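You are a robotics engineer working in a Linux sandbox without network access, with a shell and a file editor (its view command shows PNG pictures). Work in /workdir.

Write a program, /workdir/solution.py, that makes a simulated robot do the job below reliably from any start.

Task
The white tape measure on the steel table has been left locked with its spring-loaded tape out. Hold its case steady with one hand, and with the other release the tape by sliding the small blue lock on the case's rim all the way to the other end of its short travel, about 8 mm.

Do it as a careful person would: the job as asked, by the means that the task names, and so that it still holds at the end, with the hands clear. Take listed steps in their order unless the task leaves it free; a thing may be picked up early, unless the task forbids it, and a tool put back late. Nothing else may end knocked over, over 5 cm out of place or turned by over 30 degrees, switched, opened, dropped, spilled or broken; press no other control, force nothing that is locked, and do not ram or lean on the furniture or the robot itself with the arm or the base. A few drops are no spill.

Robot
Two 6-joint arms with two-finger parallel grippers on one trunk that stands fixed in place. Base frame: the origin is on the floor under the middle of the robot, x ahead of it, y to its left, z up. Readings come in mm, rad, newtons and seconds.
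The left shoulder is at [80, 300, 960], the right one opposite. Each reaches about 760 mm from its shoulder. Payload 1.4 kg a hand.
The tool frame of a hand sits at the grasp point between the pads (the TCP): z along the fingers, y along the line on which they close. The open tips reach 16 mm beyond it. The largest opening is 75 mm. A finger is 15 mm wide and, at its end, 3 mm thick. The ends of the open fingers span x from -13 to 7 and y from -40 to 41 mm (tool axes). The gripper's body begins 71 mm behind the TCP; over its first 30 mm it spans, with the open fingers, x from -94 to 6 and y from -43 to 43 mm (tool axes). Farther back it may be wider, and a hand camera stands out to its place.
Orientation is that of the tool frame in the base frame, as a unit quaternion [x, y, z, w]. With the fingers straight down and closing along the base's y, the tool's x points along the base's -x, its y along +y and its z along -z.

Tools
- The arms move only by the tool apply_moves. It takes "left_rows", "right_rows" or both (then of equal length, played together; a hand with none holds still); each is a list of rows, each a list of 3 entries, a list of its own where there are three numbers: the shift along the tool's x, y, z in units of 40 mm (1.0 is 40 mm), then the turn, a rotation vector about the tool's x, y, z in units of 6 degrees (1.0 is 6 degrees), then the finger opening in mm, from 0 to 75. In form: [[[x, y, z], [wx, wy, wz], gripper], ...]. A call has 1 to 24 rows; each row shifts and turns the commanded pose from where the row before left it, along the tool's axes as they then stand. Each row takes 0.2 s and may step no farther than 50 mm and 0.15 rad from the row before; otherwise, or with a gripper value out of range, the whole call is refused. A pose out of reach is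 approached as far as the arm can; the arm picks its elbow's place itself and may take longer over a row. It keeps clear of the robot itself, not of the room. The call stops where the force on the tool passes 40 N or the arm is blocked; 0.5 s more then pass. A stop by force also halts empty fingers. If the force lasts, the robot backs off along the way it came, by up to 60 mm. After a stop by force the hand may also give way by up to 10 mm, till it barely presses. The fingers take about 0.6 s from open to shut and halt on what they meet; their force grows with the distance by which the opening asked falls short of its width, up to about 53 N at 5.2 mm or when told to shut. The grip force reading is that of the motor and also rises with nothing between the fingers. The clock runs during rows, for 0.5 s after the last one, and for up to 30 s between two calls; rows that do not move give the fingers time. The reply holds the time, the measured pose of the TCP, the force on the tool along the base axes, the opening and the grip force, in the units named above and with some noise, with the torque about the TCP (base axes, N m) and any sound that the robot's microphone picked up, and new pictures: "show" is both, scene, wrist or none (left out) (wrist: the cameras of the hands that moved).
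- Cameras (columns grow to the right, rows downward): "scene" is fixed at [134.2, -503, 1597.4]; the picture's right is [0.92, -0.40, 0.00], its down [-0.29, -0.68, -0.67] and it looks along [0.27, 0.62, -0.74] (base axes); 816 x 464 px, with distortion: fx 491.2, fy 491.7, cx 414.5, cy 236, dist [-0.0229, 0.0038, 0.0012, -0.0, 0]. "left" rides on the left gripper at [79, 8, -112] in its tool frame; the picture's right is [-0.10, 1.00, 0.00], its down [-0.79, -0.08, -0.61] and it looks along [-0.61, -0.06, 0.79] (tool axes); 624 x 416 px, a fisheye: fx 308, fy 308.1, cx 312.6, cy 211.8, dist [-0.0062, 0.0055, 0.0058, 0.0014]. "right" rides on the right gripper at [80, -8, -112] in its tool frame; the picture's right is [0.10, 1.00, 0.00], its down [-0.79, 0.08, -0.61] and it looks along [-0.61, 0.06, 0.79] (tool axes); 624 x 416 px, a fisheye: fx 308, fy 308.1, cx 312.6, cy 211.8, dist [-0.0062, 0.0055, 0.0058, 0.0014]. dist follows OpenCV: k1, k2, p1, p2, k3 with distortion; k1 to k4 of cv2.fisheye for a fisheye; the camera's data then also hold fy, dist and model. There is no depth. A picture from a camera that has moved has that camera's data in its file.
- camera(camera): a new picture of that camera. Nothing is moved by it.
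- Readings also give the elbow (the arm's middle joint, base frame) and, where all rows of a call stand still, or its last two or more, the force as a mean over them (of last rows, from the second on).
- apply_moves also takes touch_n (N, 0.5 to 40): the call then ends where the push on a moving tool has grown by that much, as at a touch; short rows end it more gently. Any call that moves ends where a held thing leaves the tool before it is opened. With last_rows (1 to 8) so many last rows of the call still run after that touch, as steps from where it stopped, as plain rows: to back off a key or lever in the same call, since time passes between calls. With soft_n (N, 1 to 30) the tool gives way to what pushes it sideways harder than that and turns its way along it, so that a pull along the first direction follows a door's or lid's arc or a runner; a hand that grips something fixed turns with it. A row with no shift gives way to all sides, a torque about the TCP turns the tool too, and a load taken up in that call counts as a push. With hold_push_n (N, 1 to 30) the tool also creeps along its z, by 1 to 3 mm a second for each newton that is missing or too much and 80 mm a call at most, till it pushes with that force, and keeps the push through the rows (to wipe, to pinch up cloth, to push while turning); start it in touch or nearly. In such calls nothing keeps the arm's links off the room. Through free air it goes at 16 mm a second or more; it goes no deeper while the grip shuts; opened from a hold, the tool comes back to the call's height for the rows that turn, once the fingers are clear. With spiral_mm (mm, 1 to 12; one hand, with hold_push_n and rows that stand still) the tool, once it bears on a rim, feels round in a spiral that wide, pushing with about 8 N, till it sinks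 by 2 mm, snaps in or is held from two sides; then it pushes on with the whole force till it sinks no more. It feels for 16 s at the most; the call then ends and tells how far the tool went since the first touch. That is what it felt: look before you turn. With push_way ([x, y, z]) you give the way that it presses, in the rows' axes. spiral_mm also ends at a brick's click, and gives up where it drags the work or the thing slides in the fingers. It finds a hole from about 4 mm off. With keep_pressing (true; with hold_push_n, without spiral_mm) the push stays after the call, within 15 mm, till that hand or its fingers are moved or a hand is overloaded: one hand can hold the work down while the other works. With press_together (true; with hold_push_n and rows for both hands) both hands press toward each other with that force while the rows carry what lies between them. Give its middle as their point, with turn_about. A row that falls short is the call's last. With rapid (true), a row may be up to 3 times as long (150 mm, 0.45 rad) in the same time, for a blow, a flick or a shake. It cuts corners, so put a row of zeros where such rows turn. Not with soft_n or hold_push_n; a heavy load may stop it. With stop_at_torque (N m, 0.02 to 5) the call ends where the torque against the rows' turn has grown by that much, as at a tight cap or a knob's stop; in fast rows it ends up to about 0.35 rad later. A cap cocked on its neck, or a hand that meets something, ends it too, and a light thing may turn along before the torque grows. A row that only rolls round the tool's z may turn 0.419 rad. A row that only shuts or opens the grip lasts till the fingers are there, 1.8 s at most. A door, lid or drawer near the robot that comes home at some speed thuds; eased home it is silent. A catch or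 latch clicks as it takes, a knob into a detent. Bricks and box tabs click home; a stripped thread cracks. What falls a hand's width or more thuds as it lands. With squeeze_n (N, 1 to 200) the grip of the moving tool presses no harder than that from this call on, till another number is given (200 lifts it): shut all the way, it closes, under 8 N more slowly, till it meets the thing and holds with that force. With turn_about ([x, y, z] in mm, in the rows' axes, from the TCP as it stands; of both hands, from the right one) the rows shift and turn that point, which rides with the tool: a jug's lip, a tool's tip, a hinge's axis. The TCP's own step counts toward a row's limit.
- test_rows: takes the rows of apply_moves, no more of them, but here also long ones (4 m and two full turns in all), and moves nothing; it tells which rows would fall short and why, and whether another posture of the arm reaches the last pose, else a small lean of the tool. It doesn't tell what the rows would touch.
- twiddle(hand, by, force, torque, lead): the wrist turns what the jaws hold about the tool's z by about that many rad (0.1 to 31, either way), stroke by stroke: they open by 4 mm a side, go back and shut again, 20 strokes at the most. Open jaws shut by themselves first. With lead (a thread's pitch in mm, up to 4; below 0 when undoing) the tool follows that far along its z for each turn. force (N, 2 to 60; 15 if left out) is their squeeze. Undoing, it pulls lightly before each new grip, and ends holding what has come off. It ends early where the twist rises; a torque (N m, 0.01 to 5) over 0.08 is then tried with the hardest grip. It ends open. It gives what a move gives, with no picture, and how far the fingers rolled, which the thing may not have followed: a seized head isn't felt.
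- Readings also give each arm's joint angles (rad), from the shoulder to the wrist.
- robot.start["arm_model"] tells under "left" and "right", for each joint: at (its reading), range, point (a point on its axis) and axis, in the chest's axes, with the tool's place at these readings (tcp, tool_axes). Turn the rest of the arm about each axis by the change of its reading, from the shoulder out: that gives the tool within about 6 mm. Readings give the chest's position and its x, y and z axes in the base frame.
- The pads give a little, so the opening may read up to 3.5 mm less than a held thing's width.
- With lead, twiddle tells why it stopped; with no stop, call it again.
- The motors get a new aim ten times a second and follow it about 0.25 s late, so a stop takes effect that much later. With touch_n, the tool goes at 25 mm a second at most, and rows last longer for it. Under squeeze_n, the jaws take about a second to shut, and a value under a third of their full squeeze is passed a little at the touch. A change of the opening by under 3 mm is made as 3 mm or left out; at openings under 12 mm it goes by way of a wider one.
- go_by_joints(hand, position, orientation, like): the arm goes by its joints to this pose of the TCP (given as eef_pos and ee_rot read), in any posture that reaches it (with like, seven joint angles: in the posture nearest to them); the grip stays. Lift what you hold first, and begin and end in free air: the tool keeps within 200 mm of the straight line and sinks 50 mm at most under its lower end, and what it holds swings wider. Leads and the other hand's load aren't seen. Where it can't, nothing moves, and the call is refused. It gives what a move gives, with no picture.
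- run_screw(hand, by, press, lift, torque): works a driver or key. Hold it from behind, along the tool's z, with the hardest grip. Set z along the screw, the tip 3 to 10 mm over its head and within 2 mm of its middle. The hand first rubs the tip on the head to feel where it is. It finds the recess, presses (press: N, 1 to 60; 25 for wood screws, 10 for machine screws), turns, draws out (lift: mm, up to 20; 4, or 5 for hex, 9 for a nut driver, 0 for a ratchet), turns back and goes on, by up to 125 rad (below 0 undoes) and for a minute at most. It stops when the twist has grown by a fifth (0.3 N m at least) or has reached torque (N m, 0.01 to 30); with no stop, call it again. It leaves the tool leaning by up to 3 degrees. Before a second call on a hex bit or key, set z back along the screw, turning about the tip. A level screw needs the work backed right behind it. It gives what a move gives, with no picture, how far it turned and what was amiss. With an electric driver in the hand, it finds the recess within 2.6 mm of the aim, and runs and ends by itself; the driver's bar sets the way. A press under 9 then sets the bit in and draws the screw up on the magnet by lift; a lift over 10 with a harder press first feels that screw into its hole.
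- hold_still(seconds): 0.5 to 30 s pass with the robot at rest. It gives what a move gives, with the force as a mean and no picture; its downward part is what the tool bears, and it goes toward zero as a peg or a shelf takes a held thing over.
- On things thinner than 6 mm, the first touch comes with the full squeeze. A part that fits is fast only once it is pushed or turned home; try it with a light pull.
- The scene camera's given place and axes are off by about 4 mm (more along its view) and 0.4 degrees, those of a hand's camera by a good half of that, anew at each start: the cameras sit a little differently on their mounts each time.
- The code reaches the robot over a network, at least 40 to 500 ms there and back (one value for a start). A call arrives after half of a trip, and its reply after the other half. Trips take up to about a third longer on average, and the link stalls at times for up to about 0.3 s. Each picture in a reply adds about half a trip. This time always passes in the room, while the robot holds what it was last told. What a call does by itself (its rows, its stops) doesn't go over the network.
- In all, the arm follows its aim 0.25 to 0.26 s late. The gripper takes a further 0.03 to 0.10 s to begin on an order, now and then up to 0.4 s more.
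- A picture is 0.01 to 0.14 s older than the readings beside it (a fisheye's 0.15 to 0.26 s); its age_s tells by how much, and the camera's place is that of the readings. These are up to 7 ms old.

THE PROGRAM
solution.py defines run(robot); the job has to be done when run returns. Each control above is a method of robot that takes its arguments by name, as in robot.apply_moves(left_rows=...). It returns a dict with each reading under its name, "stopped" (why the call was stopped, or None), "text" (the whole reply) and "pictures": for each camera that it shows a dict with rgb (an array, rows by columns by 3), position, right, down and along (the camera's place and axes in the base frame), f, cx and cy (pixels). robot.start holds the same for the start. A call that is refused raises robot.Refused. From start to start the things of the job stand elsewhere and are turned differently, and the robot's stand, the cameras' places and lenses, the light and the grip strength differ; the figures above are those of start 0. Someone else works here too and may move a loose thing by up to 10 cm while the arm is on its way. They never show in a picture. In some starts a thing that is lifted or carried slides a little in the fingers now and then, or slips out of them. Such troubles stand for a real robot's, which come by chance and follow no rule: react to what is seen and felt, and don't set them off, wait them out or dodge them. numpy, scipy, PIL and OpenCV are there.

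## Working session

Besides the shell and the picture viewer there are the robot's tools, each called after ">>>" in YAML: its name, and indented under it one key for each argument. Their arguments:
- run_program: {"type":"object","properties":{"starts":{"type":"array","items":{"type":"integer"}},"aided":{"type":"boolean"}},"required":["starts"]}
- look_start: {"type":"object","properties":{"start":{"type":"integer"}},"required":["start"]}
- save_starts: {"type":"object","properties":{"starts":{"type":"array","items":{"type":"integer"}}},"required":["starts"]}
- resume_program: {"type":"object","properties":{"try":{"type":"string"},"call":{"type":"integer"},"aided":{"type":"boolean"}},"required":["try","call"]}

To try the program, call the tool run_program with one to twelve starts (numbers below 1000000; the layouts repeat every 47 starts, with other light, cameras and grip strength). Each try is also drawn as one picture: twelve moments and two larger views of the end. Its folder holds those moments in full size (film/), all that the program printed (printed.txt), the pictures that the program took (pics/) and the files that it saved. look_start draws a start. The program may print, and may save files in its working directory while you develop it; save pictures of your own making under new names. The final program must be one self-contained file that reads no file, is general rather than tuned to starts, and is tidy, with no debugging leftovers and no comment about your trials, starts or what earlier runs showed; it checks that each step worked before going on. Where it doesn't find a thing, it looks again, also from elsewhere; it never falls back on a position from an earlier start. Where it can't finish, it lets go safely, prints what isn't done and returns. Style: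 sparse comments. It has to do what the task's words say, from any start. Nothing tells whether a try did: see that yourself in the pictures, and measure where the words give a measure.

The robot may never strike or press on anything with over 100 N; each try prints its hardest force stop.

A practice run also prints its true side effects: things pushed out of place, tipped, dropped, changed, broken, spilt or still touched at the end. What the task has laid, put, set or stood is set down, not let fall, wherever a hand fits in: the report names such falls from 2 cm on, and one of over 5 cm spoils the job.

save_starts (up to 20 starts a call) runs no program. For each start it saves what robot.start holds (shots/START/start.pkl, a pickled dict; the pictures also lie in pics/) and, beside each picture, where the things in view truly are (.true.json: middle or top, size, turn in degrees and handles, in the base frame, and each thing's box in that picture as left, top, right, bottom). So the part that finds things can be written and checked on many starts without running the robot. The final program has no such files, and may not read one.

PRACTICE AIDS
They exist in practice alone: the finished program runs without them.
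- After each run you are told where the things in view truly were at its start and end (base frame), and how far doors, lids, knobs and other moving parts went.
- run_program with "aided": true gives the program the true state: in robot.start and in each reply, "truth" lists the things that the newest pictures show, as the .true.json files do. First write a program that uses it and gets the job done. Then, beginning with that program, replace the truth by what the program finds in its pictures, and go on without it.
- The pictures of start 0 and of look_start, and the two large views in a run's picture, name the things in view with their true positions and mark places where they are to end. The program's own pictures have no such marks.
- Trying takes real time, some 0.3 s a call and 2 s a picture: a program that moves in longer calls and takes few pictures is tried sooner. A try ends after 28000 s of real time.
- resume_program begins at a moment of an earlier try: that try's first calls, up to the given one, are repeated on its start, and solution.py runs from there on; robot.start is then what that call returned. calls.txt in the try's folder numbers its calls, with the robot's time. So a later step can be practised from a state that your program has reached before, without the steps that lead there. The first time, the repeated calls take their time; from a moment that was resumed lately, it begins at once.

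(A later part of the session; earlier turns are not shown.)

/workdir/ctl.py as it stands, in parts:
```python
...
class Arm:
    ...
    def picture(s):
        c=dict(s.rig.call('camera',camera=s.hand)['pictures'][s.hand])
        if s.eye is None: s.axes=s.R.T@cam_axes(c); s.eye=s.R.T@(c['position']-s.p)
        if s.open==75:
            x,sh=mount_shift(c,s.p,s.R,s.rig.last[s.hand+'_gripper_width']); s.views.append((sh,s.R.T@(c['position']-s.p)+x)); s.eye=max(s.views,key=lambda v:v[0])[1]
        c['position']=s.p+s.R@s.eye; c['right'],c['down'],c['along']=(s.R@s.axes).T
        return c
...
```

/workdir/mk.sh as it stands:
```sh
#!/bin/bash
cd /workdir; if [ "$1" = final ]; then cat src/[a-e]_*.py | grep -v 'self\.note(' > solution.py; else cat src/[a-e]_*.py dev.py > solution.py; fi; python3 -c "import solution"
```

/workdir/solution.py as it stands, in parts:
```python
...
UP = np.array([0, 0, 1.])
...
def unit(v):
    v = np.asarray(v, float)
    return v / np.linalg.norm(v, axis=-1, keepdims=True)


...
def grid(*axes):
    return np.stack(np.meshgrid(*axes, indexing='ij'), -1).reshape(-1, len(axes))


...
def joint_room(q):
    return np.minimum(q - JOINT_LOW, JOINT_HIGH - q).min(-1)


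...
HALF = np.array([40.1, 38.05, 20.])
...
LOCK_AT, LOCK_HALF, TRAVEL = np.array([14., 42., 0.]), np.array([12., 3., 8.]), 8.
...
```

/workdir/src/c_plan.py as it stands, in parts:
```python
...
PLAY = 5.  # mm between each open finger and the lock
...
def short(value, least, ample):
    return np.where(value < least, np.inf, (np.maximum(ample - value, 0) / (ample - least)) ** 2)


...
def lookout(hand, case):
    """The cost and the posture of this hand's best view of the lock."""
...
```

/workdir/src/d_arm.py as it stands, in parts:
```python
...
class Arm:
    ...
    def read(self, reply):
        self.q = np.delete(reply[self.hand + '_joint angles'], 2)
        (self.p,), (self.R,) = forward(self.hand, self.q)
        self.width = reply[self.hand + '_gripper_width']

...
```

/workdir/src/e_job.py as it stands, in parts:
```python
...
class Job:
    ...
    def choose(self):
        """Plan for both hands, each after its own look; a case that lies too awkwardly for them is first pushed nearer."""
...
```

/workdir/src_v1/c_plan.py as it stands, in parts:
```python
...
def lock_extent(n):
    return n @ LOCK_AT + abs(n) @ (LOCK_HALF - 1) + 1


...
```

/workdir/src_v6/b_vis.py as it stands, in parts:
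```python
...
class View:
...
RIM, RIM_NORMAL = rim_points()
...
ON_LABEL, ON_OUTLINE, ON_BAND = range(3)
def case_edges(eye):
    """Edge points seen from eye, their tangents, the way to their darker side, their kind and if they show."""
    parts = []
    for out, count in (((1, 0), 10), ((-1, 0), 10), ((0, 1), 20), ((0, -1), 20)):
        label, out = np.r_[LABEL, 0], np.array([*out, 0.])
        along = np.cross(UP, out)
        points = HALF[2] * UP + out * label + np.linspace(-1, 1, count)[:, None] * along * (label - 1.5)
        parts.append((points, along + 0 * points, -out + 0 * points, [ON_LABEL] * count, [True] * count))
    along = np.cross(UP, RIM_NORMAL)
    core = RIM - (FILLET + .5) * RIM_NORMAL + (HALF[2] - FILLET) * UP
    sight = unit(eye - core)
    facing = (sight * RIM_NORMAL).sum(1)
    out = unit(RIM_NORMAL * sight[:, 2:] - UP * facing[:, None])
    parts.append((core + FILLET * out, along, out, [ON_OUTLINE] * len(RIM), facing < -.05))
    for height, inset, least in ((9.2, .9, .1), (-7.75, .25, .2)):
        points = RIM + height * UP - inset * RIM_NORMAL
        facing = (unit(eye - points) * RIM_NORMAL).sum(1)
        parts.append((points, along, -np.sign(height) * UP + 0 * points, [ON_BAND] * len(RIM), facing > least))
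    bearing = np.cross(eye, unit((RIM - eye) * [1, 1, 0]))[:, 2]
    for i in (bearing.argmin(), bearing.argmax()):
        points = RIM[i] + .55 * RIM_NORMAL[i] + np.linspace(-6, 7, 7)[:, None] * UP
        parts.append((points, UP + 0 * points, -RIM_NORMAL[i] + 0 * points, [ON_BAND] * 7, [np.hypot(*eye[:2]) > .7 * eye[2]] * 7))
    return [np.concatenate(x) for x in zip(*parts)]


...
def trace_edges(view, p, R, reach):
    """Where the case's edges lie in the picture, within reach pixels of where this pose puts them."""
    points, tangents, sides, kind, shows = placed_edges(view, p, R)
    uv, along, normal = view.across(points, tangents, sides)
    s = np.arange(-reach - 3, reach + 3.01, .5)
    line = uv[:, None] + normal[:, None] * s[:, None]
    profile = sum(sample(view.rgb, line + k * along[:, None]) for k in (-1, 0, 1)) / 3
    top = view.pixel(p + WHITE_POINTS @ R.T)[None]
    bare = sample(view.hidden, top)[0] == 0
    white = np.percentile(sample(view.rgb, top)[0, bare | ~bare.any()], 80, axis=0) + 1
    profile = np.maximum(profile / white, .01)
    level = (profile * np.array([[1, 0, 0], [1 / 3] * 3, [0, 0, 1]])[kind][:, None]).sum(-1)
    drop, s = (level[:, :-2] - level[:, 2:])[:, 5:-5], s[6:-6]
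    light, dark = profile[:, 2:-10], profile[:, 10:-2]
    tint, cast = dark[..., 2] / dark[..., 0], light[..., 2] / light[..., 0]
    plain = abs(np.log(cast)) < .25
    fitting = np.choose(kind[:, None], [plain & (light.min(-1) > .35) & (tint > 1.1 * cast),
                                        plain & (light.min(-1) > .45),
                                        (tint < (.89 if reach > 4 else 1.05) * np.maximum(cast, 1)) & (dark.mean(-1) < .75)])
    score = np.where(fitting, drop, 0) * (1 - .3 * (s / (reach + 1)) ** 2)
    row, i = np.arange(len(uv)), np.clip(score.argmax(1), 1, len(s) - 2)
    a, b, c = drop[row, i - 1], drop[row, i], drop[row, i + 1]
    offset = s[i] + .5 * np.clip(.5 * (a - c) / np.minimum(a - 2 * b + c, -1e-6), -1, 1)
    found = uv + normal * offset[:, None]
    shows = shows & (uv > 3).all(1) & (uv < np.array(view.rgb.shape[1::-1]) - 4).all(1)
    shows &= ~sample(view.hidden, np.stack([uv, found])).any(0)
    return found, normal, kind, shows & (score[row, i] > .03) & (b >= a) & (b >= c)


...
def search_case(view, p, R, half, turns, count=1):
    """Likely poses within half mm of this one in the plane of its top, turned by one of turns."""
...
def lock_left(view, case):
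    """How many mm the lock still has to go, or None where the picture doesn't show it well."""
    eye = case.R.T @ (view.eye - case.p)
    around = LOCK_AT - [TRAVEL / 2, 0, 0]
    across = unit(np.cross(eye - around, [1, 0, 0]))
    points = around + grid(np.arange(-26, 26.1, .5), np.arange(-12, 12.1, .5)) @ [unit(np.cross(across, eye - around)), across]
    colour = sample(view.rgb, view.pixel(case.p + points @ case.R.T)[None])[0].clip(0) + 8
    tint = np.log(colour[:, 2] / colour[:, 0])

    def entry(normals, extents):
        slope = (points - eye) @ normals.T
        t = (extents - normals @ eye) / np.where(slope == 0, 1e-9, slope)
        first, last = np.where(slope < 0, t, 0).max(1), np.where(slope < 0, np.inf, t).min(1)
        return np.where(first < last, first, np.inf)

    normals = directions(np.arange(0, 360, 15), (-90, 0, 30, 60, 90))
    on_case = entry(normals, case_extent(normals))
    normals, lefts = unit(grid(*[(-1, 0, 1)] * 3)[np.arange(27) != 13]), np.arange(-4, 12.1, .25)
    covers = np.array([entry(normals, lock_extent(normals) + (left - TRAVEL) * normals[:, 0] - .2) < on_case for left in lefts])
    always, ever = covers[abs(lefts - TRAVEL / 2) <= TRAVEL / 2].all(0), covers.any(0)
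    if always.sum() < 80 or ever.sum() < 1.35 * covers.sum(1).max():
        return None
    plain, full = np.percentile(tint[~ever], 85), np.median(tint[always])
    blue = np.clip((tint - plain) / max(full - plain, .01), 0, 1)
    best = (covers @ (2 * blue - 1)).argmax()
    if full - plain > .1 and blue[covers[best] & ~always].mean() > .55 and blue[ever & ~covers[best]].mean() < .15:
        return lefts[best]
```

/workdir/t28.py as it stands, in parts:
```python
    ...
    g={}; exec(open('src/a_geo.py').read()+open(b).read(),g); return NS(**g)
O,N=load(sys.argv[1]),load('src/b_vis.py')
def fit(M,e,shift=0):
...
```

```bash
cd /workdir; sed -n 421,800p solution.py
```

```text
    covers = np.array([entry(normals, lock_extent(normals) + (left - TRAVEL) * normals[:, 0] - .2) < on_case for left in lefts])
    always, ever = covers[abs(lefts - TRAVEL / 2) <= TRAVEL / 2].all(0), covers.any(0)
    if always.sum() < 80 or ever.sum() < 1.35 * covers.sum(1).max():
        return None
    plain, full = np.percentile(tint[~ever], 85), np.median(tint[always])
    blue = np.clip((tint - plain) / max(full - plain, .01), 0, 1)
    best = (covers @ (2 * blue - 1)).argmax()
    if full - plain > .1 and blue[covers[best] & ~always].mean() > .55 and blue[ever & ~covers[best]].mean() < .15:
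        return lefts[best]


# Where the hands go

HOVER = 70.
LINK_MARGIN = 25.
PRESS = 26.
BRACE = .33  # the holding hand's push against the sliding one, for each newton it presses
AHEAD, OUT = np.eye(3)[:2]
PLAY = 5.  # mm between each open finger and the lock
OFF_WALL = .8  # mm between the fingers and the case's wall
NUDGE, STAND_OFF = 34., 12.
MIDDLE = np.array([480, 60, TABLE_Z + HALF[2]])


def first_touch(Rs, normal):
    """The corner of the shut finger tips that meets a face first, and how far it is ahead of the fingers behind it."""
    corners = finger_corners(0, 30)
    tips, behind = np.vstack(corners[:, :4]), np.vstack(corners[:, 4:])
    heights = normal @ Rs @ tips.T
    return tips[heights.argmin(1)], (normal @ Rs @ behind.T).min(1) - heights.min(1)


def wrist_turns(hand, case, step):
    """Tool orientations that the wrist can take at the case, in case axes."""
    toward = case.p - shoulder(hand)
    pitch, yaw, roll = np.radians(grid(np.arange(100, 191, step), np.arange(-72, 73, 1.5 * step),
                                       np.arange(-108, 109, 2 * step))).T
    turns = Rot.from_euler('YXZ', np.c_[pitch, yaw, roll]).as_matrix()
    return case.R.T @ rotz(np.arctan2(toward[1], toward[0])) @ turns


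def within_joints(hand, case, Rs):
    return Rs[joint_room(inverse(hand, case.p, case.R @ Rs)[0]) > -.25]


def short(value, least, ample):
    return np.where(value < least, np.inf, (np.maximum(ample - value, 0) / (ample - least)) ** 2)


def rate_postures(hand, case, p, R, opening):
    """Cost of tool poses in case axes by reach, room over the table and the camera's view."""
    q, spare = inverse(hand, case.p + p @ case.R.T, case.R @ R)
    centres, radii = body_balls(hand, q, opening)
    local = (centres[:, 16:] - case.p) @ case.R
    room = [np.linalg.norm(local - np.clip(local, *box), axis=-1) for box in ((-HALF, HALF), TAPE)]
    room = (np.min([centres[:, 16:, 2] - case.p[2] + HALF[2], *room], 0) - radii[16:]).min(1)
    view = np.degrees(np.arcsin(unit(p + R @ CAMERA - HALF[2] * UP)[:, 2]))
    return q, short(spare, 9, 40) + short(spare, 9, 18) / 2 + short(joint_room(q), .06, .35) + short(room, 10, 40) + short(view, 8, 45)


def best_of(count, cost, **fields):
    keep = np.argsort(cost)[:count]
    keep = keep[np.isfinite(cost[keep])]
    return dict(cost=cost[keep], **{name: np.asarray(value)[keep] for name, value in fields.items()})


def lock_overlap(p, Rs):
    """How deep within both pads lies a part of the lock that they can hold by.

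    That is an edge or an end; the top or bottom will do for the pad that goes ahead, as the grip then squeezes the lock on.
    """
    spots = grid(np.linspace(-1, 1, 5), [1], np.linspace(-1, 1, 5))
    u, v, w = np.moveaxis((LOCK_AT + LOCK_HALF * spots - p[:, None]) @ Rs - TIP, -1, 0)
    inside = np.min([-w, 7.5 - u, (u + 6 - .91 * w) / 1.35, w + 26], 0)
    overlaps = []
    for s in (-1, 1):
        toward = s * Rs[:, None, :, 1]
        flat = np.trunc(spots) * toward > .78
        holds = flat[..., 0] | flat[..., 2] & (toward[..., 0] < 0) | (s * v == (s * v).max(1, keepdims=True))
        overlaps.append(np.where(holds, inside, -9).max(1))
    return np.min(overlaps, 0)


def slide_poses(hand, case):
    """Poses with the lock between the open fingers and their edges close to the case's wall."""
    z = np.tile(directions(np.arange(-200, 21, 4), np.arange(-86, -13, 3)), (2, 1))
    y = unit(np.cross(z, OUT)) * np.repeat([1, -1], len(z) // 2)[:, None]
    Rs = within_joints(hand, case, np.stack([np.cross(y, z), y, z], -1))
    down, closing = unit(Rs[:, :, 2] * [1, 0, 1]), Rs[:, :, 1] * np.where(Rs[:, 2:, 1] < 0, -1, 1)
    opening = 2 * (lock_extent(closing) - closing @ LOCK_AT + PLAY)
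    parts = [finger_corners(d, d + 30, opening).reshape(len(Rs), -1, 3) @ Rs.swapaxes(1, 2) for d in (0, 30)]
    normals = directions(np.arange(60, 121, 5), np.arange(-8, 89, 4))
    apart = [case_extent(normals) + TRAVEL * np.maximum(normals[:, 0], 0) - (part @ normals.T).min(1) for part in parts]
    lowest = np.min([part[..., 2].min(1) for part in parts], 0)
    found = []
    for depth in np.arange(-4, 16, 1.5):
        p = (LOCK_AT + depth * down - Rs @ TIP) * [1, 0, 1]
        lift = np.clip((1 - p[:, 2] - lowest - HALF[2]) / (closing[:, 2] + .01), 0, PLAY)
        p += lift[:, None] * closing
        p[:, 1] = np.max([((a + OFF_WALL - p @ normals.T) / normals[:, 1]).min(1) for a in apart], 0)
        q, cost = rate_postures(hand, case, p, Rs, 0)
        spare = inverse(hand, case.p + (p - (TRAVEL + 5) * AHEAD) @ case.R.T, case.R @ Rs)[1]
        cost += 3 * short(lock_overlap(p, Rs), 1.5, 6.5) + short(lock_overlap(p - 4 * down, Rs), -2.5, 6.5)
        cost += 2 * short(spare, 5, 25) + short(PLAY - lift, 2, PLAY) + np.clip(5 - p[:, 2] - lowest - HALF[2], 0, 4) / 10
        found.append((cost, p, q))
    cost, p, q = (np.array(x) for x in zip(*found))
    pick = cost.argmin(0), np.arange(len(Rs))
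    return best_of(250, cost[pick], p=p[pick], R=Rs, q=q[pick], opening=opening)


def hold_poses(hand, case):
    """Poses with both finger tips, or else the shut fingers, on the case's top; near the lock they hold it best."""
    heading, tilt = np.radians(grid(np.arange(0, 360, 10), np.arange(-30, 43, 6))).T
    level = Rot.from_euler('ZY', np.c_[heading, np.pi - tilt]).as_matrix()
    found = []
    for Rs, opening in ((level, 40.), (wrist_turns(hand, case, 9), 0.)):
        Rs = within_joints(hand, case, Rs[first_touch(Rs, UP)[1] > 2])
        foot = first_touch(Rs, UP)[0] * [1, opening == 0, 1]
        spread = opening / 2 * abs(Rs[:, :, 1] @ RIM_NORMAL.T)
        for x, y in grid((-20, -8, 4, 16), (-18, -6, 6, 18)):
            point = np.tile([x, y, HALF[2]], (len(Rs), 1))
            p = point - (Rs * foot[:, None]).sum(-1)
            q, cost = rate_postures(hand, case, p, Rs, opening)
            press = np.minimum(PRESS, bearable(hand, q, foot, case.R @ (BRACE * AHEAD - UP)))
            firmness = press * 52 / (58 - y) * (1.3 if opening else 1)
            inset = (case_extent(RIM_NORMAL) - point @ RIM_NORMAL.T - spread).min(1)
            cost += 5 * short(firmness, 0, 28) + short(inset, 10, 20) + ((x + 8) / 45) ** 2 + (1 + Rs[:, 2, 2]) ** 2
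            found.append(best_of(35, cost, p=p, R=Rs, q=q, foot=foot, point=point, opening=np.full(len(Rs), opening)))
    return {name: np.concatenate([f[name] for f in found]) for name in found[0]}


def balls_on_case(hand, q, opening, case):
    centres, radii = body_balls(hand, q, opening)
    return ((centres - case.p) @ case.R).astype(np.float32), radii + LINK_MARGIN * (radii > 40)


def best_pair(holder, holds, slider, slides, cases):
    """The cheapest holding and sliding poses that leave each other room, with their cost."""
    best = np.inf, None, None
    if not len(holds['cost']):
        return best
    centres, radii = balls_on_case(holder, holds['q'], 0, cases[holder])
    for opening in set(holds['opening']) - {0}:
        these = holds['opening'] == opening
        centres[these] = balls_on_case(holder, holds['q'][these], opening, cases[holder])[0]
    for i in np.argsort(slides['cost']):
        if slides['cost'][i] + holds['cost'].min() > best[0]:
            break
        q = slides['q'][i]
        loaded = q + give(slider, q, TIP, -8 * cases[slider].R[:, 0])
        way_in = np.vstack([raised(slider, q, h) for h in (0, 30, HOVER)] + [loaded])
        moving = balls_on_case(slider, way_in, slides['opening'][i], cases[slider])[0]
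        shifts = TRAVEL * AHEAD, 20 * slides['R'][i, :, 2] - 4 * OUT
        room = np.min([gap((c, radii), (centres, radii)) for c in (*moving[:3], *(moving[0] - s for s in shifts))]
                      + [gap((moving[3, radii > 35], radii[radii > 35]), (centres, radii)) + 10], 0)
        cost = slides['cost'][i] + holds['cost'] + np.where(room < 4, np.inf, 2 * (np.maximum(35 - room, 0) / 30) ** 2)
        j = cost.argmin()
        if cost[j] < best[0]:
            best = (cost[j], SimpleNamespace(hand=holder, **{k: v[j] for k, v in holds.items()}),
                    SimpleNamespace(hand=slider, **{k: v[i] for k, v in slides.items()}))
    return best


def unlike(poses, hand, liked, shunned=()):
    """Add a cost for turning away from a liked pose and for being near one that failed."""
    if liked and liked.hand == hand:
        poses['cost'] += np.minimum(angle_between(poses['R'], liked.R) - .5, 0)
    for pose in shunned:
        poses['cost'] += (pose.hand == hand) * 3 * np.exp(-(angle_between(poses['R'], pose.R) / .3) ** 2)
    return poses


def plan(cases, shunned=(), hold=None, slide=None, held_at=None):
    """The cost of the best holding and sliding poses, and these; cases holds the case's pose as each arm has it.

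    Poses like hold and slide are preferred; held_at is the holding arm's posture once it presses.
    """
    pairs = []
    for holder, slider in (('left', 'right'), ('right', 'left')):
        if held_at is None:
            holds = unlike(hold_poses(holder, cases[holder]), holder, hold)
        elif holder == hold.hand:
            holds = dict(cost=np.zeros(1), q=held_at[None], opening=np.array([hold.opening]))
        else:
            continue
        slides = unlike(slide_poses(slider, cases[slider]), slider, slide, shunned)
        pairs.append(best_pair(holder, holds, slider, slides, cases))
    return min(pairs, key=lambda pair: pair[0])


def nudged(case, spot, normal):
    """Where the case goes when a finger pushes in this spot of its wall."""
    R = rotz(NUDGE * np.cross(normal, spot)[2] / (GYRATION ** 2 + spot @ spot))
    return SimpleNamespace(p=case.p + case.R @ (spot - NUDGE * normal - R @ spot), R=case.R @ R)


def nudge_pose(hand, case, spot, normal):
    Rs = wrist_turns(hand, case, 9)
    foot, lead = first_touch(Rs, normal)
    p = spot - (Rs * foot[:, None]).sum(-1)
    cost = sum(rate_postures(hand, case, p + d * normal, Rs, 0)[1] for d in (STAND_OFF, -NUDGE / 4)) / 2
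    cost += short(first_touch(Rs, UP)[1], 2, 12) + short(lead, -4, 6)
    i = cost.argmin()
    return SimpleNamespace(hand=hand, cost=cost[i], p=p[i] + STAND_OFF * normal, R=Rs[i], normal=normal)


def plan_nudge(cases):
    """The push that brings the case best within reach of both hands, and the cost of the job after it.

    It goes only toward the middle between the arms, where there is more table.
    """
    best, case = (np.inf, None), cases['left']
    for spot, normal in zip(RIM[::3] + 4 * UP, RIM_NORMAL[::3]):
        shift, toward = nudged(case, spot, normal).p - case.p, MIDDLE - case.p
        if min(shift[:2] * np.sign(toward[:2])) < -5 or min(np.linalg.norm(spot - [LOCK_AT, TAPE_EXIT], axis=1)) < 20:
            continue
        pose = min((nudge_pose(hand, cases[hand], spot, normal) for hand in SIDE), key=lambda pose: pose.cost)
        if np.isfinite(pose.cost):
            cost = plan({hand: nudged(cases[hand], spot, normal) for hand in SIDE})[0]
            cost = min(cost, 30 - shift @ unit(toward) / 4) + pose.cost / 3
            best = min(best, (cost, pose), key=lambda option: option[0])
    return best


def lowest_tip(p, R):
    return (p + R @ TIP)[..., 2] - 40 * abs(R[..., 2, 1])


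def lookout(hand, case):
    """The cost and the posture of this hand's best view of the lock."""
    Rs = wrist_turns(hand, case, 9)
    sight = Rs @ unit([-.35, 0, .94])
    found = []
    for distance in (230, 290):
        p = LOCK_AT - distance * sight - Rs @ CAMERA
        q, cost = rate_postures(hand, case, p, Rs, 75)
        cost += 8 * (1 + sight @ [0, .55, .83]) + distance / 300 + np.where(lowest_tip(p, Rs) > HALF[2] + 38, 0, np.inf)
        found.append((cost.min(), q[cost.argmin()]))
    return min(found, key=lambda f: f[0])


# Moving

RUN_UP = np.array([.010, .006, .008, .010, .012, .012])  # rad
SQUEEZE = 11.  # N
LOOKING_BEND = .5  # rad; with a straighter elbow the readings are far off


def near(case, other, mm, degrees):
    return np.linalg.norm(case.p - other.p) < mm and angle_between(case.R, other.R) < np.radians(degrees)


class Arm:
    def __init__(self, robot, hand, both):
        self.robot, self.hand, self.both = robot, hand, both
        self.read(robot.start)
        self.aim, self.opening, self.squeeze = (self.p, self.R), 75., SQUEEZE
        self.sag, self.caution = np.zeros(6), 0.
        self.home = raised(hand, self.q, 90)[0]
        stated = View(robot.start['pictures'][hand])
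        p, R = robot.start[hand + '_eef_pos'], Rot.from_quat(robot.start[hand + '_ee_rot']).as_matrix()
        self.camera_place, self.camera_axes = R.T @ (stated.eye - p), R.T @ stated.axes
        self.mounts = []
        self.case = None
        self.down = False
        self.mounted(robot.start['pictures'][hand])

    def read(self, reply):
        self.q = np.delete(reply[self.hand + '_joint angles'], 2)
        (self.p,), (self.R,) = forward(self.hand, self.q)
        self.width = reply[self.hand + '_gripper_width']

    def aimed(self):
        return inverse(self.hand, *self.aim)[0][0]

    def rows_to(self, aim, goal, step, ease):
        start = inverse(self.hand, *aim)[0][0]
        ps, Rs = forward(self.hand, np.linspace(start, goal, 21))
        length, turn = np.linalg.norm(np.diff(ps, axis=0), axis=1).max(), angle_between(Rs[1:], Rs[:-1]).max()
        t = np.linspace(1, 0, int(20 * ease * max(length / step, turn / .12)) + ease + 1)[1:, None]
        for p, R in zip(*forward(self.hand, goal + (start - goal) * t ** ease)):
            turn = Rot.from_matrix(aim[1].T @ R).as_rotvec(degrees=True)
            yield [(aim[1].T @ (p - aim[0]) / 40).tolist(), (turn / 6).tolist(), self.opening], (p, R)
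            aim = p, R

    def play(self, postures, step=25., still=1, ease=2):
        """Lead the commanded pose through these postures, straight in joint space."""
        path = [(None, self.aim)]
        postures = np.clip(np.atleast_2d(postures), JOINT_LOW + [.02, .02, .25, .02, .02, .02], JOINT_HIGH - .02)
        for i, goal in enumerate(postures, 1):
            path += self.rows_to(path[-1][1], goal, step, ease if i == len(postures) else 1)
        for i in range(1, len(path), 24 - still):
            rows, aims = zip(*path[i:i + 24 - still])
            rest = [[[0, 0, 0], [0, 0, 0], self.opening]] * still * (aims[-1] is path[-1][1])
            order = {self.hand + '_rows': [*rows, *rest]}
            if 'fall short' in self.robot.test_rows(**order)['text']:
                raise Unreachable(f"the {self.hand} arm can't go where it should")
            reply = self.robot.apply_moves(**order, squeeze_n=self.squeeze)
            self.aim = aims[-1]
            for arm in self.both:
                arm.read(reply)
                if reply['stopped']:
                    arm.aim = arm.p, arm.R
            if 'blocked' in (reply['stopped'] or ''):
                self.caution += 7
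            if reply['stopped'] or 'out of reach' in reply['text']:
                self.aim = self.p, self.R
                raise Setback(f"the {self.hand} arm was held up: {reply['stopped'] or 'out of reach'}")

    def grip(self, opening):
        self.opening = float(opening)
        self.play(self.aimed(), still=8)

    def move(self, q, via=(), step=25.):
        """Go to a posture in free air, aiming past it by what each joint's friction holds back."""
        way = np.clip((q - (via[-1] if len(via) else self.q)) / .003, -1, 1)
        self.play([*via, q + self.sag + way * FRICTION_LAG], step)

    def settle(self, q, approach):
        """End at a posture by this last stretch (case axes), each joint taking a run-up so that its lag and play repeat."""
        (p,), (R,) = forward(self.hand, q)
        stretch = q - inverse(self.hand, p - self.case.R @ approach, R)[0][0]
        way = np.where(stretch < 0, -1, 1)
        before, lag = q + self.sag - way * np.maximum(abs(stretch), RUN_UP), way * FRICTION_LAG
        self.play([before - lag] * 3 + [before + lag, q + self.sag + lag], 12.)

    def push(self, q, point, force):
        """Bear on a point (tool axes) at posture q through the joints' give; gives the force (case axes) it could."""
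        shares = np.linspace(1, 0, 101)
        aims = q + self.sag + shares[:, None] * give(self.hand, q, point, self.case.R @ force)
        lags = np.linalg.norm(forward(self.hand, aims)[0] - self.p, axis=1)
        i = np.argmax((lags < most_give(shares * np.linalg.norm(force)) - self.caution) | (shares == 0))
        self.play(aims[i], 12., ease=1)
        return shares[i] * force

    def relax(self):
        self.push(self.q, TIP, 0 * UP)

    def posture(self, p, R, height=0, least_bend=0.):
        q = inverse(self.hand, self.case.p + self.case.R @ p, self.case.R @ R, least_bend)[0]
        return raised(self.hand, q, height)[0]

    def on_case(self, point):
        return self.case.R.T @ (self.p + self.R @ point - self.case.p)

    def mounted(self, picture):
        view = View(picture)
        view.eye, view.axes = self.p + self.R @ self.camera_place, self.R @ self.camera_axes
        if self.width > 73 or not self.mounts:
            self.mounts.append(mount_error(view, self.p, self.R, self.width))
        surest = max(share for _, share in self.mounts)
        view.eye = view.eye + self.R @ np.median([error for error, share in self.mounts if share > .85 * surest], 0)
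        for finger in finger_corners(0, 50, self.width):
            view.hide(self.p + finger @ self.R.T)
        return view

    def view(self):
        return self.mounted(self.robot.camera(camera=self.hand)['pictures'][self.hand])

    def look(self, doubt=12):
        """Find the case within about doubt mm of where it was last seen, else twice as far; gives the lock's way left, if it shows."""
        for doubt in (doubt, 2 * doubt):
            view = self.view()
            turns, levels = np.radians(4 * np.arange(-(doubt // 10), doubt // 10 + 1)), min(doubt // 15, 4)
            guesses = [self.case]
            for height in 15 * np.arange(-levels, levels + 1):
                guesses += search_case(view, self.case.p + height * UP, self.case.R, doubt, turns, 2 if height == 0 else 1)
            fits = [fit_case(view, guess, self.case.R, doubt / np.array([12, 12, 8, 7])) for guess in guesses]
            fit = max(fits, key=lambda f: f.edges + f.label)
            clear = fit.edges >= 62 + doubt / 8 and fit.label >= 12 and near(fit, self.case, 1.6 * doubt, doubt / 1.5)
            if clear or fit.edges >= 34 and near(fit, self.case, 6, 3):
                self.case = fit
                return lock_left(view, fit)
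        raise Setback("the tape measure isn't where it was")

    def reach(self, p, R, approach, within, height=0, slack=8.):
        """Go to a pose in case axes, or this high over it, and mend the miss by looking.

        within is the miss aimed at, in mm along each axis; slack is how much more will do in the end.
        """
```

```bash
cd /workdir; sed -n 801,1100p solution.py
```

```text
        for eased in np.linspace(0, 1, 5):
            q = self.posture(p, R, height)
            self.settle(q, approach)
            self.sag = np.clip(self.sag + np.clip(.6 * (q - self.q), -.008, .008), -.025, .025)
            self.look()
            (goal,), (axes,) = forward(self.hand, self.posture(p, R, height))
            miss = self.case.R.T @ (goal - self.p + (axes - self.R) @ TIP)
            if np.linalg.norm(miss / np.add(within, slack * eased ** 3)) < 1:
                return
        raise Setback(f"the {self.hand} hand doesn't settle where it should")


# The job

ATTEMPTS = 6
AWKWARD, MOST_NUDGES = 6.5, 2
FORCE_STEP, MOST_FORCE, MOST_WEIGHT = 1., 18., 7.  # N
THINNEST = 10.  # mm between the fingers while they have the lock
DONE_WITHIN = .5, .8, 2.  # mm of the lock's travel, by how often its stop has been felt


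def squeeze_for(slide, force=0., weight=0.):
    """The lock's ends take a hard grip; taken by its top and bottom it would be squeezed out of the finger tips."""
    by_ends = np.interp(abs(slide.R[0, 1]), (.6, .85), (0, 1))
    return max(SQUEEZE + 9 * by_ends, 1.2 * np.hypot(force, by_ends * weight) + 2)


class Job:
    def __init__(self, robot):
        self.robot, self.troubles = robot, (Setback, robot.Refused)
        self.arms = {}
        self.arms.update({hand: Arm(robot, hand, self.arms.values()) for hand in SIDE})
        self.order = list(self.arms.values())  # the sliding arm comes first
        self.misses = self.nudges = self.stops_felt = 0
        self.tried = []
        self.holding = self.pinching = None
        self.left = TRAVEL
        self.moved_at = None

    def cases(self):
        return {hand: arm.case for hand, arm in self.arms.items()}

    def travel(self, arm, goal):
        """Move between two postures in free air, over the tape measure and round the other arm."""
        other = next(a for a in self.order if a is not arm)
        obstacle = body_balls(other.hand, other.q, other.opening)
        t = np.linspace(0, 1, 41)[:, None]
        paths = []
        for aside, lift in grid((0, .15, .35), (0, .12, .25, .45)):
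            path = arm.q + (goal - arm.q) * t - np.sin(np.pi * t) * [aside, lift, 0, 0, 0, 0]
            centres, radii = body_balls(arm.hand, path, arm.opening)
            room, low = gap((centres[:, None], radii), obstacle)[:, 0], (centres[..., 2] - radii).min(1)
            clear = min(room.min() - min(20, room[0], room[-1]), low.min() - min(TABLE_Z + 70, low[0], low[-1]))
            paths.append((min(clear + 2, 0) - aside - lift, path))
        path = max(paths, key=lambda x: x[0])[1]
        arm.move(goal, path[5:-1:5], 35.)

    def hover(self, pose):
        arm = self.arms[pose.hand]
        self.travel(arm, arm.posture(pose.p, pose.R, HOVER, LOOKING_BEND))
        return arm

    def go_home(self):
        for arm in self.order:
            arm.sag = np.zeros(6)
            self.travel(arm, arm.home)
            arm.grip(75)
            arm.view()

    def views_of_table(self):
        if self.misses < 2:
            for _ in range(2):
                yield View(self.robot.camera(camera='scene')['pictures']['scene'])
        for inward in (.6, .15):
            for arm in self.order:
                self.travel(arm, np.array([inward, .2, 1.25, 1.1, np.pi / 2, 0]))
                view = arm.view()
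                self.travel(arm, arm.home)
                yield view

    def survey(self):
        middle, turns = np.array([560, 60, TABLE_Z + HALF[2]]), np.radians(np.arange(0, 360, 6))
        for view in self.views_of_table():
            guess = search_case(view, middle, np.eye(3), 350, turns)[0]
            if guess.score > .45:
                either_way = [SimpleNamespace(p=guess.p, R=guess.R @ rotz(turn)) for turn in (0, np.pi)]
                fits = [fit_case(view, way, way.R, (.3, .3, 10, .5), (3, 2, 2, 1.5)) for way in either_way]
                fit = max(fits, key=lambda f: f.edges)
                for arm in self.order:
                    arm.case = SimpleNamespace(p=fit.p, R=rotz(yaw_of(fit.R)))
                return
        raise Setback("the tape measure wasn't found")

    def first_look(self, pose):
        """Find the case from well off this pose and then from just over it, as the readings err with the posture."""
        arm = self.arms[pose.hand]
        p = -(115 + 30 * (self.misses % 3)) * pose.R[:, 2]
        self.travel(arm, arm.posture(p, pose.R, max(95 - lowest_tip(p, pose.R), 0), LOOKING_BEND))
        self.misses += 1
        arm.look(60)
        self.misses = 0
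        self.hover(pose).look(25)
        return arm

    def nudge(self, pose):
        """Push the case a little way over the table with the shut fingers."""
        arm = self.first_look(pose)
        arm.opening, arm.down = 0., True
        for height, within in ((35, 8), (0, 5)):
            arm.reach(pose.p, pose.R, -8 * UP, within, height, slack=4)
        before, way = arm.case, 6.
        self.nudges += 1
        while way < STAND_OFF + NUDGE + 10 and near(arm.case, before, NUDGE - 2, 16):
            way += np.clip(NUDGE - 2 - np.linalg.norm(arm.case.p - before.p), 3, 6)
            p, R = before.p + before.R @ (pose.p - way * pose.normal), before.R @ pose.R
            arm.move(inverse(arm.hand, p, R)[0][0], step=6.)
            arm.look(20)
        arm.move(inverse(arm.hand, p + STAND_OFF * before.R @ pose.normal, R)[0][0], step=10.)
        self.let_go()

    def choose(self):
        """Plan for both hands, each after its own look; a case that lies too awkwardly for them is first pushed nearer."""
        self.go_home()
        self.survey()
        cost, hold, slide = plan(self.cases(), self.tried)
        if np.isfinite(cost) and (cost < AWKWARD + 2 or self.nudges):
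            slider = self.first_look(slide)
            self.travel(slider, slider.home)
            self.order.sort(key=lambda arm: arm is slider)
            if not near(self.first_look(hold).case, slider.case, 75, 20):
                raise Setback('the tape measure has been moved')
            cost, hold, slide = plan(self.cases(), self.tried, hold, slide)
        if np.isinf(cost) and self.nudges < MOST_NUDGES or cost > AWKWARD and not self.nudges:
            after, pose = plan_nudge(self.cases())
            if after < cost - 2:
                self.go_home()
                self.nudge(pose)
                return self.choose()
        if np.isinf(cost):
            raise Setback("the hands can't both reach the tape measure")
        self.order = [self.arms[slide.hand], self.arms[hold.hand]]
        self.travel(self.order[0], self.order[0].home)
        return hold, slide

    def press(self, brace=0., toward=AHEAD):
        hold, arm = self.holding, self.order[1]
        force = min(brace, BRACE * hold.force) * unit(toward) - hold.force * UP
        return -arm.push(arm.posture(hold.p, hold.R), hold.foot, force)[2]

    def hold(self, hold):
        """Set the fingers on the case's top and press it to the table."""
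        arm = self.hover(hold)
        arm.look(25)
        self.holding, arm.opening, arm.down = hold, float(hold.opening), True
        arm.reach(hold.p, hold.R, -8 * UP, 10, height=28)
        arm.reach(hold.p, hold.R, -8 * UP, 4, height=8, slack=4)
        arm.settle(arm.posture(hold.p, hold.R, -2), -8 * UP)
        for hold.force in (4, 12, PRESS):
            hold.force = self.press()
            arm.look()
            miss = arm.on_case(hold.foot) - hold.point
            if abs(miss[2] + 1.5) > 3.5 or np.linalg.norm(miss) > 12:
                raise Setback("the hand isn't on top of the case")

    def pinch(self, slide):
        """Bring the open fingers round the lock, close to the case's wall, and shut them on it."""
        slider, holder = self.order
        self.hover(slide).look(20)
        cost, _, slide = plan(self.cases(), self.tried, self.holding, slide, holder.q)
        if np.isinf(cost):
            raise Setback('the holding hand leaves no way to the lock')
        self.hover(slide).look(20)
        self.tried.append(slide)
        self.pinching, slider.opening, slider.down = slide, float(slide.opening), True
        p, way = slide.p - (TRAVEL - self.left) * AHEAD, unit(slide.R[:, 2] - .25 * OUT)
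        slider.reach(p - 22 * way, slide.R, 8 * way, 4, height=22)
        slider.reach(p - 22 * way, slide.R, 8 * way, 2)
        slider.reach(p, slide.R, 18 * way, (2.5, 1.6, 2.5), slack=2.5)
        slider.squeeze = squeeze_for(slide)
        slider.grip(0)
        slider.look()
        if not THINNEST < slider.width < slide.opening - PLAY:
            raise Setback("the lock isn't between the fingers")

    def draw(self, posture, point, force, turned):
        """Draw at the lock, braced by the holding hand.

        The sliding hand adds what weight it can to that hand's, and draws more toward it as the case begins to turn.
        """
        arm, hold = self.order[0], self.holding
        pull = -force * AHEAD - np.clip(np.degrees(turned) - 1, 0, force / 2) * (hold.point[0] < 0) * OUT
        weights = np.linspace(max(2.5 * force - .6 * hold.force - 2, 0), 0, 40)
        room = bearable(arm.hand, posture[None], point, (pull - weights[:, None] * UP) @ arm.case.R.T)
        weight = weights[np.argmax((room > 1.25) & (weights < MOST_WEIGHT) | (weights == 0))]
        arm.squeeze = squeeze_for(self.pinching, force, weight)
        arm.push(posture, point, pull - weight * UP)
        with suppress(Unreachable):
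            self.press(.6 * (force - 1), -pull)

    def slide(self):
        """Draw the lock along, harder whenever it stands still, till it is at its stop."""
        arm, slide = self.order[0], self.pinching
        before, p, R, start, width, way = arm.case, arm.p, arm.R, arm.on_case(TIP), arm.width, self.left
        point = R.T @ (before.p + before.R @ (LOCK_AT - (TRAVEL - way) * AHEAD) - p)
        closing = slide.R[:, 1] * np.sign(slide.R[0, 1])
        force, gone, off = 2, 0, 0 * AHEAD
        while force < MOST_FORCE:
            posture = inverse(arm.hand, p + off[0] * before.R[:, 0], R)[0][0]
            self.draw(posture, point, force, yaw_of(before.R.T @ arm.case.R))
            arm.look()
            off = arm.on_case(TIP) - start
            last, gone = gone, min(((width - arm.width) / 2 - off @ closing) / closing[0], way)
            if -off[0] > TRAVEL + 6 or np.linalg.norm(off[1:]) > 8 or arm.width < THINNEST:
                raise Setback('the fingers slipped off the lock')
            self.left = min(way - gone, TRAVEL)
            if gone > last + .8:
                self.moved_at = force
            elif self.moved_at and force >= self.moved_at + np.interp(self.left, (.7, 2.5, TRAVEL), (1, 4, 7)):
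                return
            else:
                force += FORCE_STEP
            if not near(arm.case, before, 14, 8):
                raise Setback('the case slipped')
        raise Setback("the lock doesn't give")

    def withdraw(self):
        """Take the load off the lock, open the fingers and draw them back while the case is still held."""
        arm, slide = self.order[0], self.pinching
        for step in (self.press, arm.relax, self.press, lambda: arm.grip(slide.opening + 2)):
            with suppress(*self.troubles):
                step()
        if arm.width < slide.opening - PLAY:
            arm.grip(slide.opening + 2)
        p = arm.on_case(0 * TIP)
        for back, out in ((6, 8), (24, 8)):
            arm.move(arm.posture(p - back * slide.R[:, 2] + out * OUT, slide.R), step=15.)

    def let_go(self):
        if self.pinching:
            with suppress(*self.troubles):
                self.withdraw()
        for arm in self.order:
            arm.squeeze = SQUEEZE
            if arm.down:
                with suppress(*self.troubles):
                    arm.relax()
                with suppress(*self.troubles):
                    arm.move(raised(arm.hand, arm.q, HOVER)[0])
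                    arm.down = False
        self.holding = self.pinching = None

    def see_lock(self):
        """How far the lock still has to go, as seen with both hands clear of the case; None if neither camera sees it."""
        self.go_home()
        for (cost, q), arm in sorted(((lookout(arm.hand, arm.case), arm) for arm in self.order), key=lambda x: x[0][0]):
            left = None
            if np.isfinite(cost):
                with suppress(*self.troubles):
                    self.travel(arm, q)
                    left = arm.look(40)
                self.travel(arm, arm.home)
            if left is not None:
                return np.clip(left, 0, TRAVEL)

    def attempt(self):
        """Hold, slide and let go; tells whether the lock is at its stop, as seen or else as felt in sliding it."""
        felt = False
        try:
            hold, slide = self.choose()
            self.hold(hold)
            self.pinch(slide)
            self.slide()
            felt = True
        except self.troubles as why:
            print(f'Setback: {why}.')
        finally:
            touched = self.pinching is not None
            self.let_go()
        seen = self.see_lock() if touched else None
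        if seen is not None:
            self.left = seen
        self.stops_felt += felt
        return (felt or seen is not None) and self.left <= DONE_WITHIN[min(self.stops_felt, 2)]


def run(robot):
    job = Job(robot)
    for _ in range(ATTEMPTS):
        try:
            if job.attempt():
                print('The lock is at the other end of its travel.')
                return
        except job.troubles as why:
            print(f'Setback: {why}.')
    print(f"Not done: the lock isn't known to be at its stop; it may have {job.left:.0f} mm to go.")
```

```bash
cd /workdir; cp -r src src_v7; cp solution.py /tmp/before.py; python3 - <<'EOF'
import re
def rep(f, a, b):
    s=open(f).read()
    assert s.count(a)==1, (f,a,s.count(a))
    open(f,'w').write(s.replace(a,b))
B='src/b_vis.py'; C='src/c_plan.py'; D='src/d_arm.py'; E='src/e_job.py'
rep(B,"""        parts.append((points, UP + 0 * points, -RIM_NORMAL[i] + 0 * points, [ON_BAND] * 7, [np.hypot(*eye[:2]) > .7 * eye[2]] * 7))
""","""        low = np.hypot(*eye[:2]) > .7 * eye[2]
        parts.append((points, UP + 0 * points, -RIM_NORMAL[i] + 0 * points, [ON_BAND] * 7, [low] * 7))
""")
rep(B,"""    fitting = np.choose(kind[:, None], [plain & (light.min(-1) > .35) & (tint > 1.1 * cast),
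                                        plain & (light.min(-1) > .45),
                                        (tint < (.89 if reach > 4 else 1.05) * np.maximum(cast, 1)) & (dark.mean(-1) < .75)])
""","""    fitting = np.choose(kind[:, None], [
        plain & (light.min(-1) > .35) & (tint > 1.1 * cast),
        plain & (light.min(-1) > .45),
        (tint < (.89 if reach > 4 else 1.05) * np.maximum(cast, 1)) & (dark.mean(-1) < .75)])
""")
rep(B,"""    points = around + grid(np.arange(-26, 26.1, .5), np.arange(-12, 12.1, .5)) @ [unit(np.cross(across, eye - around)), across]
""","""    along = unit(np.cross(across, eye - around))
    points = around + grid(np.arange(-26, 26.1, .5), np.arange(-12, 12.1, .5)) @ [along, across]
""")
rep(B,"""    covers = np.array([entry(normals, lock_extent(normals) + (left - TRAVEL) * normals[:, 0] - .2) < on_case for left in lefts])
""","""    covers = np.array([entry(normals, lock_extent(normals) + (left - TRAVEL) * normals[:, 0] - .2) < on_case
                       for left in lefts])
""")
rep(C,"""    return q, short(spare, 9, 40) + short(spare, 9, 18) / 2 + short(joint_room(q), .06, .35) + short(room, 10, 40) + short(view, 8, 45)
""","""    reach = short(spare, 9, 40) + short(spare, 9, 18) / 2 + short(joint_room(q), .06, .35)
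    return q, reach + short(room, 10, 40) + short(view, 8, 45)
""")
rep(C,"""    That is an edge or an end; the top or bottom will do for the pad that goes ahead, as the grip then squeezes the lock on.
""","""    That is an edge or an end; the top or bottom will do for the leading pad, as the grip then squeezes the lock on.
""")
rep(C,"""        cost += 2 * short(spare, 5, 25) + short(PLAY - lift, 2, PLAY) + np.clip(5 - p[:, 2] - lowest - HALF[2], 0, 4) / 10
""","""        cost += 2 * short(spare, 5, 25) + short(PLAY - lift, 2, PLAY)
        cost += np.clip(5 - p[:, 2] - lowest - HALF[2], 0, 4) / 10
""")
rep(D,'''"""End at a posture by this last stretch (case axes), each joint taking a run-up so that its lag and play repeat."""''','''"""End at a posture by this last stretch (case axes), with a run-up so that the joints' lag and play repeat."""''')
rep(D,'''"""Find the case within about doubt mm of where it was last seen, else twice as far; gives the lock's way left, if it shows."""''','''"""Find the case within about doubt mm of where it was, else twice as far; gives lock_left for that picture."""''')
rep(D,"""                guesses += search_case(view, self.case.p + height * UP, self.case.R, doubt, turns, 2 if height == 0 else 1)
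""","""                count = 2 if height == 0 else 1
                guesses += search_case(view, self.case.p + height * UP, self.case.R, doubt, turns, count)
""")
rep(E,'''"""Plan for both hands, each after its own look; a case that lies too awkwardly for them is first pushed nearer."""''','''"""Plan for both hands, each after its own look; a case that lies too awkwardly is first pushed nearer."""''')
rep(E,"""        for (cost, q), arm in sorted(((lookout(arm.hand, arm.case), arm) for arm in self.order), key=lambda x: x[0][0]):
""","""        lookouts = [(*lookout(arm.hand, arm.case), arm) for arm in self.order]
        for cost, q, arm in sorted(lookouts, key=lambda option: option[0]):
""")
EOF
./mk.sh final; awk 'length>120 {print FILENAME": "FNR": "length": "$0}' solution.py; diff /tmp/before.py solution.py | head -80
```

```text
solution.py: 1060: 122:         """How far the lock still has to go, as seen with both hands clear of the case; None if neither camera sees it."""
307c307,308
<         parts.append((points, UP + 0 * points, -RIM_NORMAL[i] + 0 * points, [ON_BAND] * 7, [np.hypot(*eye[:2]) > .7 * eye[2]] * 7))
---
>         low = np.hypot(*eye[:2]) > .7 * eye[2]
>         parts.append((points, UP + 0 * points, -RIM_NORMAL[i] + 0 * points, [ON_BAND] * 7, [low] * 7))
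332,334c333,336
<     fitting = np.choose(kind[:, None], [plain & (light.min(-1) > .35) & (tint > 1.1 * cast),
<                                         plain & (light.min(-1) > .45),
<                                         (tint < (.89 if reach > 4 else 1.05) * np.maximum(cast, 1)) & (dark.mean(-1) < .75)])
---
>     fitting = np.choose(kind[:, None], [
>         plain & (light.min(-1) > .35) & (tint > 1.1 * cast),
>         plain & (light.min(-1) > .45),
>         (tint < (.89 if reach > 4 else 1.05) * np.maximum(cast, 1)) & (dark.mean(-1) < .75)])
408c410,411
<     points = around + grid(np.arange(-26, 26.1, .5), np.arange(-12, 12.1, .5)) @ [unit(np.cross(across, eye - around)), across]
---
>     along = unit(np.cross(across, eye - around))
>     points = around + grid(np.arange(-26, 26.1, .5), np.arange(-12, 12.1, .5)) @ [along, across]
421c424,425
<     covers = np.array([entry(normals, lock_extent(normals) + (left - TRAVEL) * normals[:, 0] - .2) < on_case for left in lefts])
---
>     covers = np.array([entry(normals, lock_extent(normals) + (left - TRAVEL) * normals[:, 0] - .2) < on_case
>                        for left in lefts])
478c482,483
<     return q, short(spare, 9, 40) + short(spare, 9, 18) / 2 + short(joint_room(q), .06, .35) + short(room, 10, 40) + short(view, 8, 45)
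---
>     reach = short(spare, 9, 40) + short(spare, 9, 18) / 2 + short(joint_room(q), .06, .35)
>     return q, reach + short(room, 10, 40) + short(view, 8, 45)
490c495
<     That is an edge or an end; the top or bottom will do for the pad that goes ahead, as the grip then squeezes the lock on.
---
>     That is an edge or an end; the top or bottom will do for the leading pad, as the grip then squeezes the lock on.
524c529,530
<         cost += 2 * short(spare, 5, 25) + short(PLAY - lift, 2, PLAY) + np.clip(5 - p[:, 2] - lowest - HALF[2], 0, 4) / 10
---
>         cost += 2 * short(spare, 5, 25) + short(PLAY - lift, 2, PLAY)
>         cost += np.clip(5 - p[:, 2] - lowest - HALF[2], 0, 4) / 10
740c746
<         """End at a posture by this last stretch (case axes), each joint taking a run-up so that its lag and play repeat."""
---
>         """End at a posture by this last stretch (case axes), with a run-up so that the joints' lag and play repeat."""
781c787
<         """Find the case within about doubt mm of where it was last seen, else twice as far; gives the lock's way left, if it shows."""
---
>         """Find the case within about doubt mm of where it was, else twice as far; gives lock_left for that picture."""
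787c793,794
<                 guesses += search_case(view, self.case.p + height * UP, self.case.R, doubt, turns, 2 if height == 0 else 1)
---
>                 count = 2 if height == 0 else 1
>                 guesses += search_case(view, self.case.p + height * UP, self.case.R, doubt, turns, count)
922c929
<         """Plan for both hands, each after its own look; a case that lies too awkwardly for them is first pushed nearer."""
---
>         """Plan for both hands, each after its own look; a case that lies too awkwardly is first pushed nearer."""
1055c1062,1063
<         for (cost, q), arm in sorted(((lookout(arm.hand, arm.case), arm) for arm in self.order), key=lambda x: x[0][0]):
---
>         lookouts = [(*lookout(arm.hand, arm.case), arm) for arm in self.order]
>         for cost, q, arm in sorted(lookouts, key=lambda option: option[0]):
```

```bash
cd /workdir; sed -i 's/"""How far the lock still has to go, as seen with both hands clear of the case; None if neither camera sees it."""/"""How far the lock still has to go, seen with both hands clear of the case; None if neither camera sees it."""/' src/e_job.py; ./mk.sh final; awk 'length>120 {print FILENAME": "FNR": "length": "$0}' solution.py; md5sum solution.py
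```

```text
9e1ac513a36913988a799cfca52f4f13  solution.py
```

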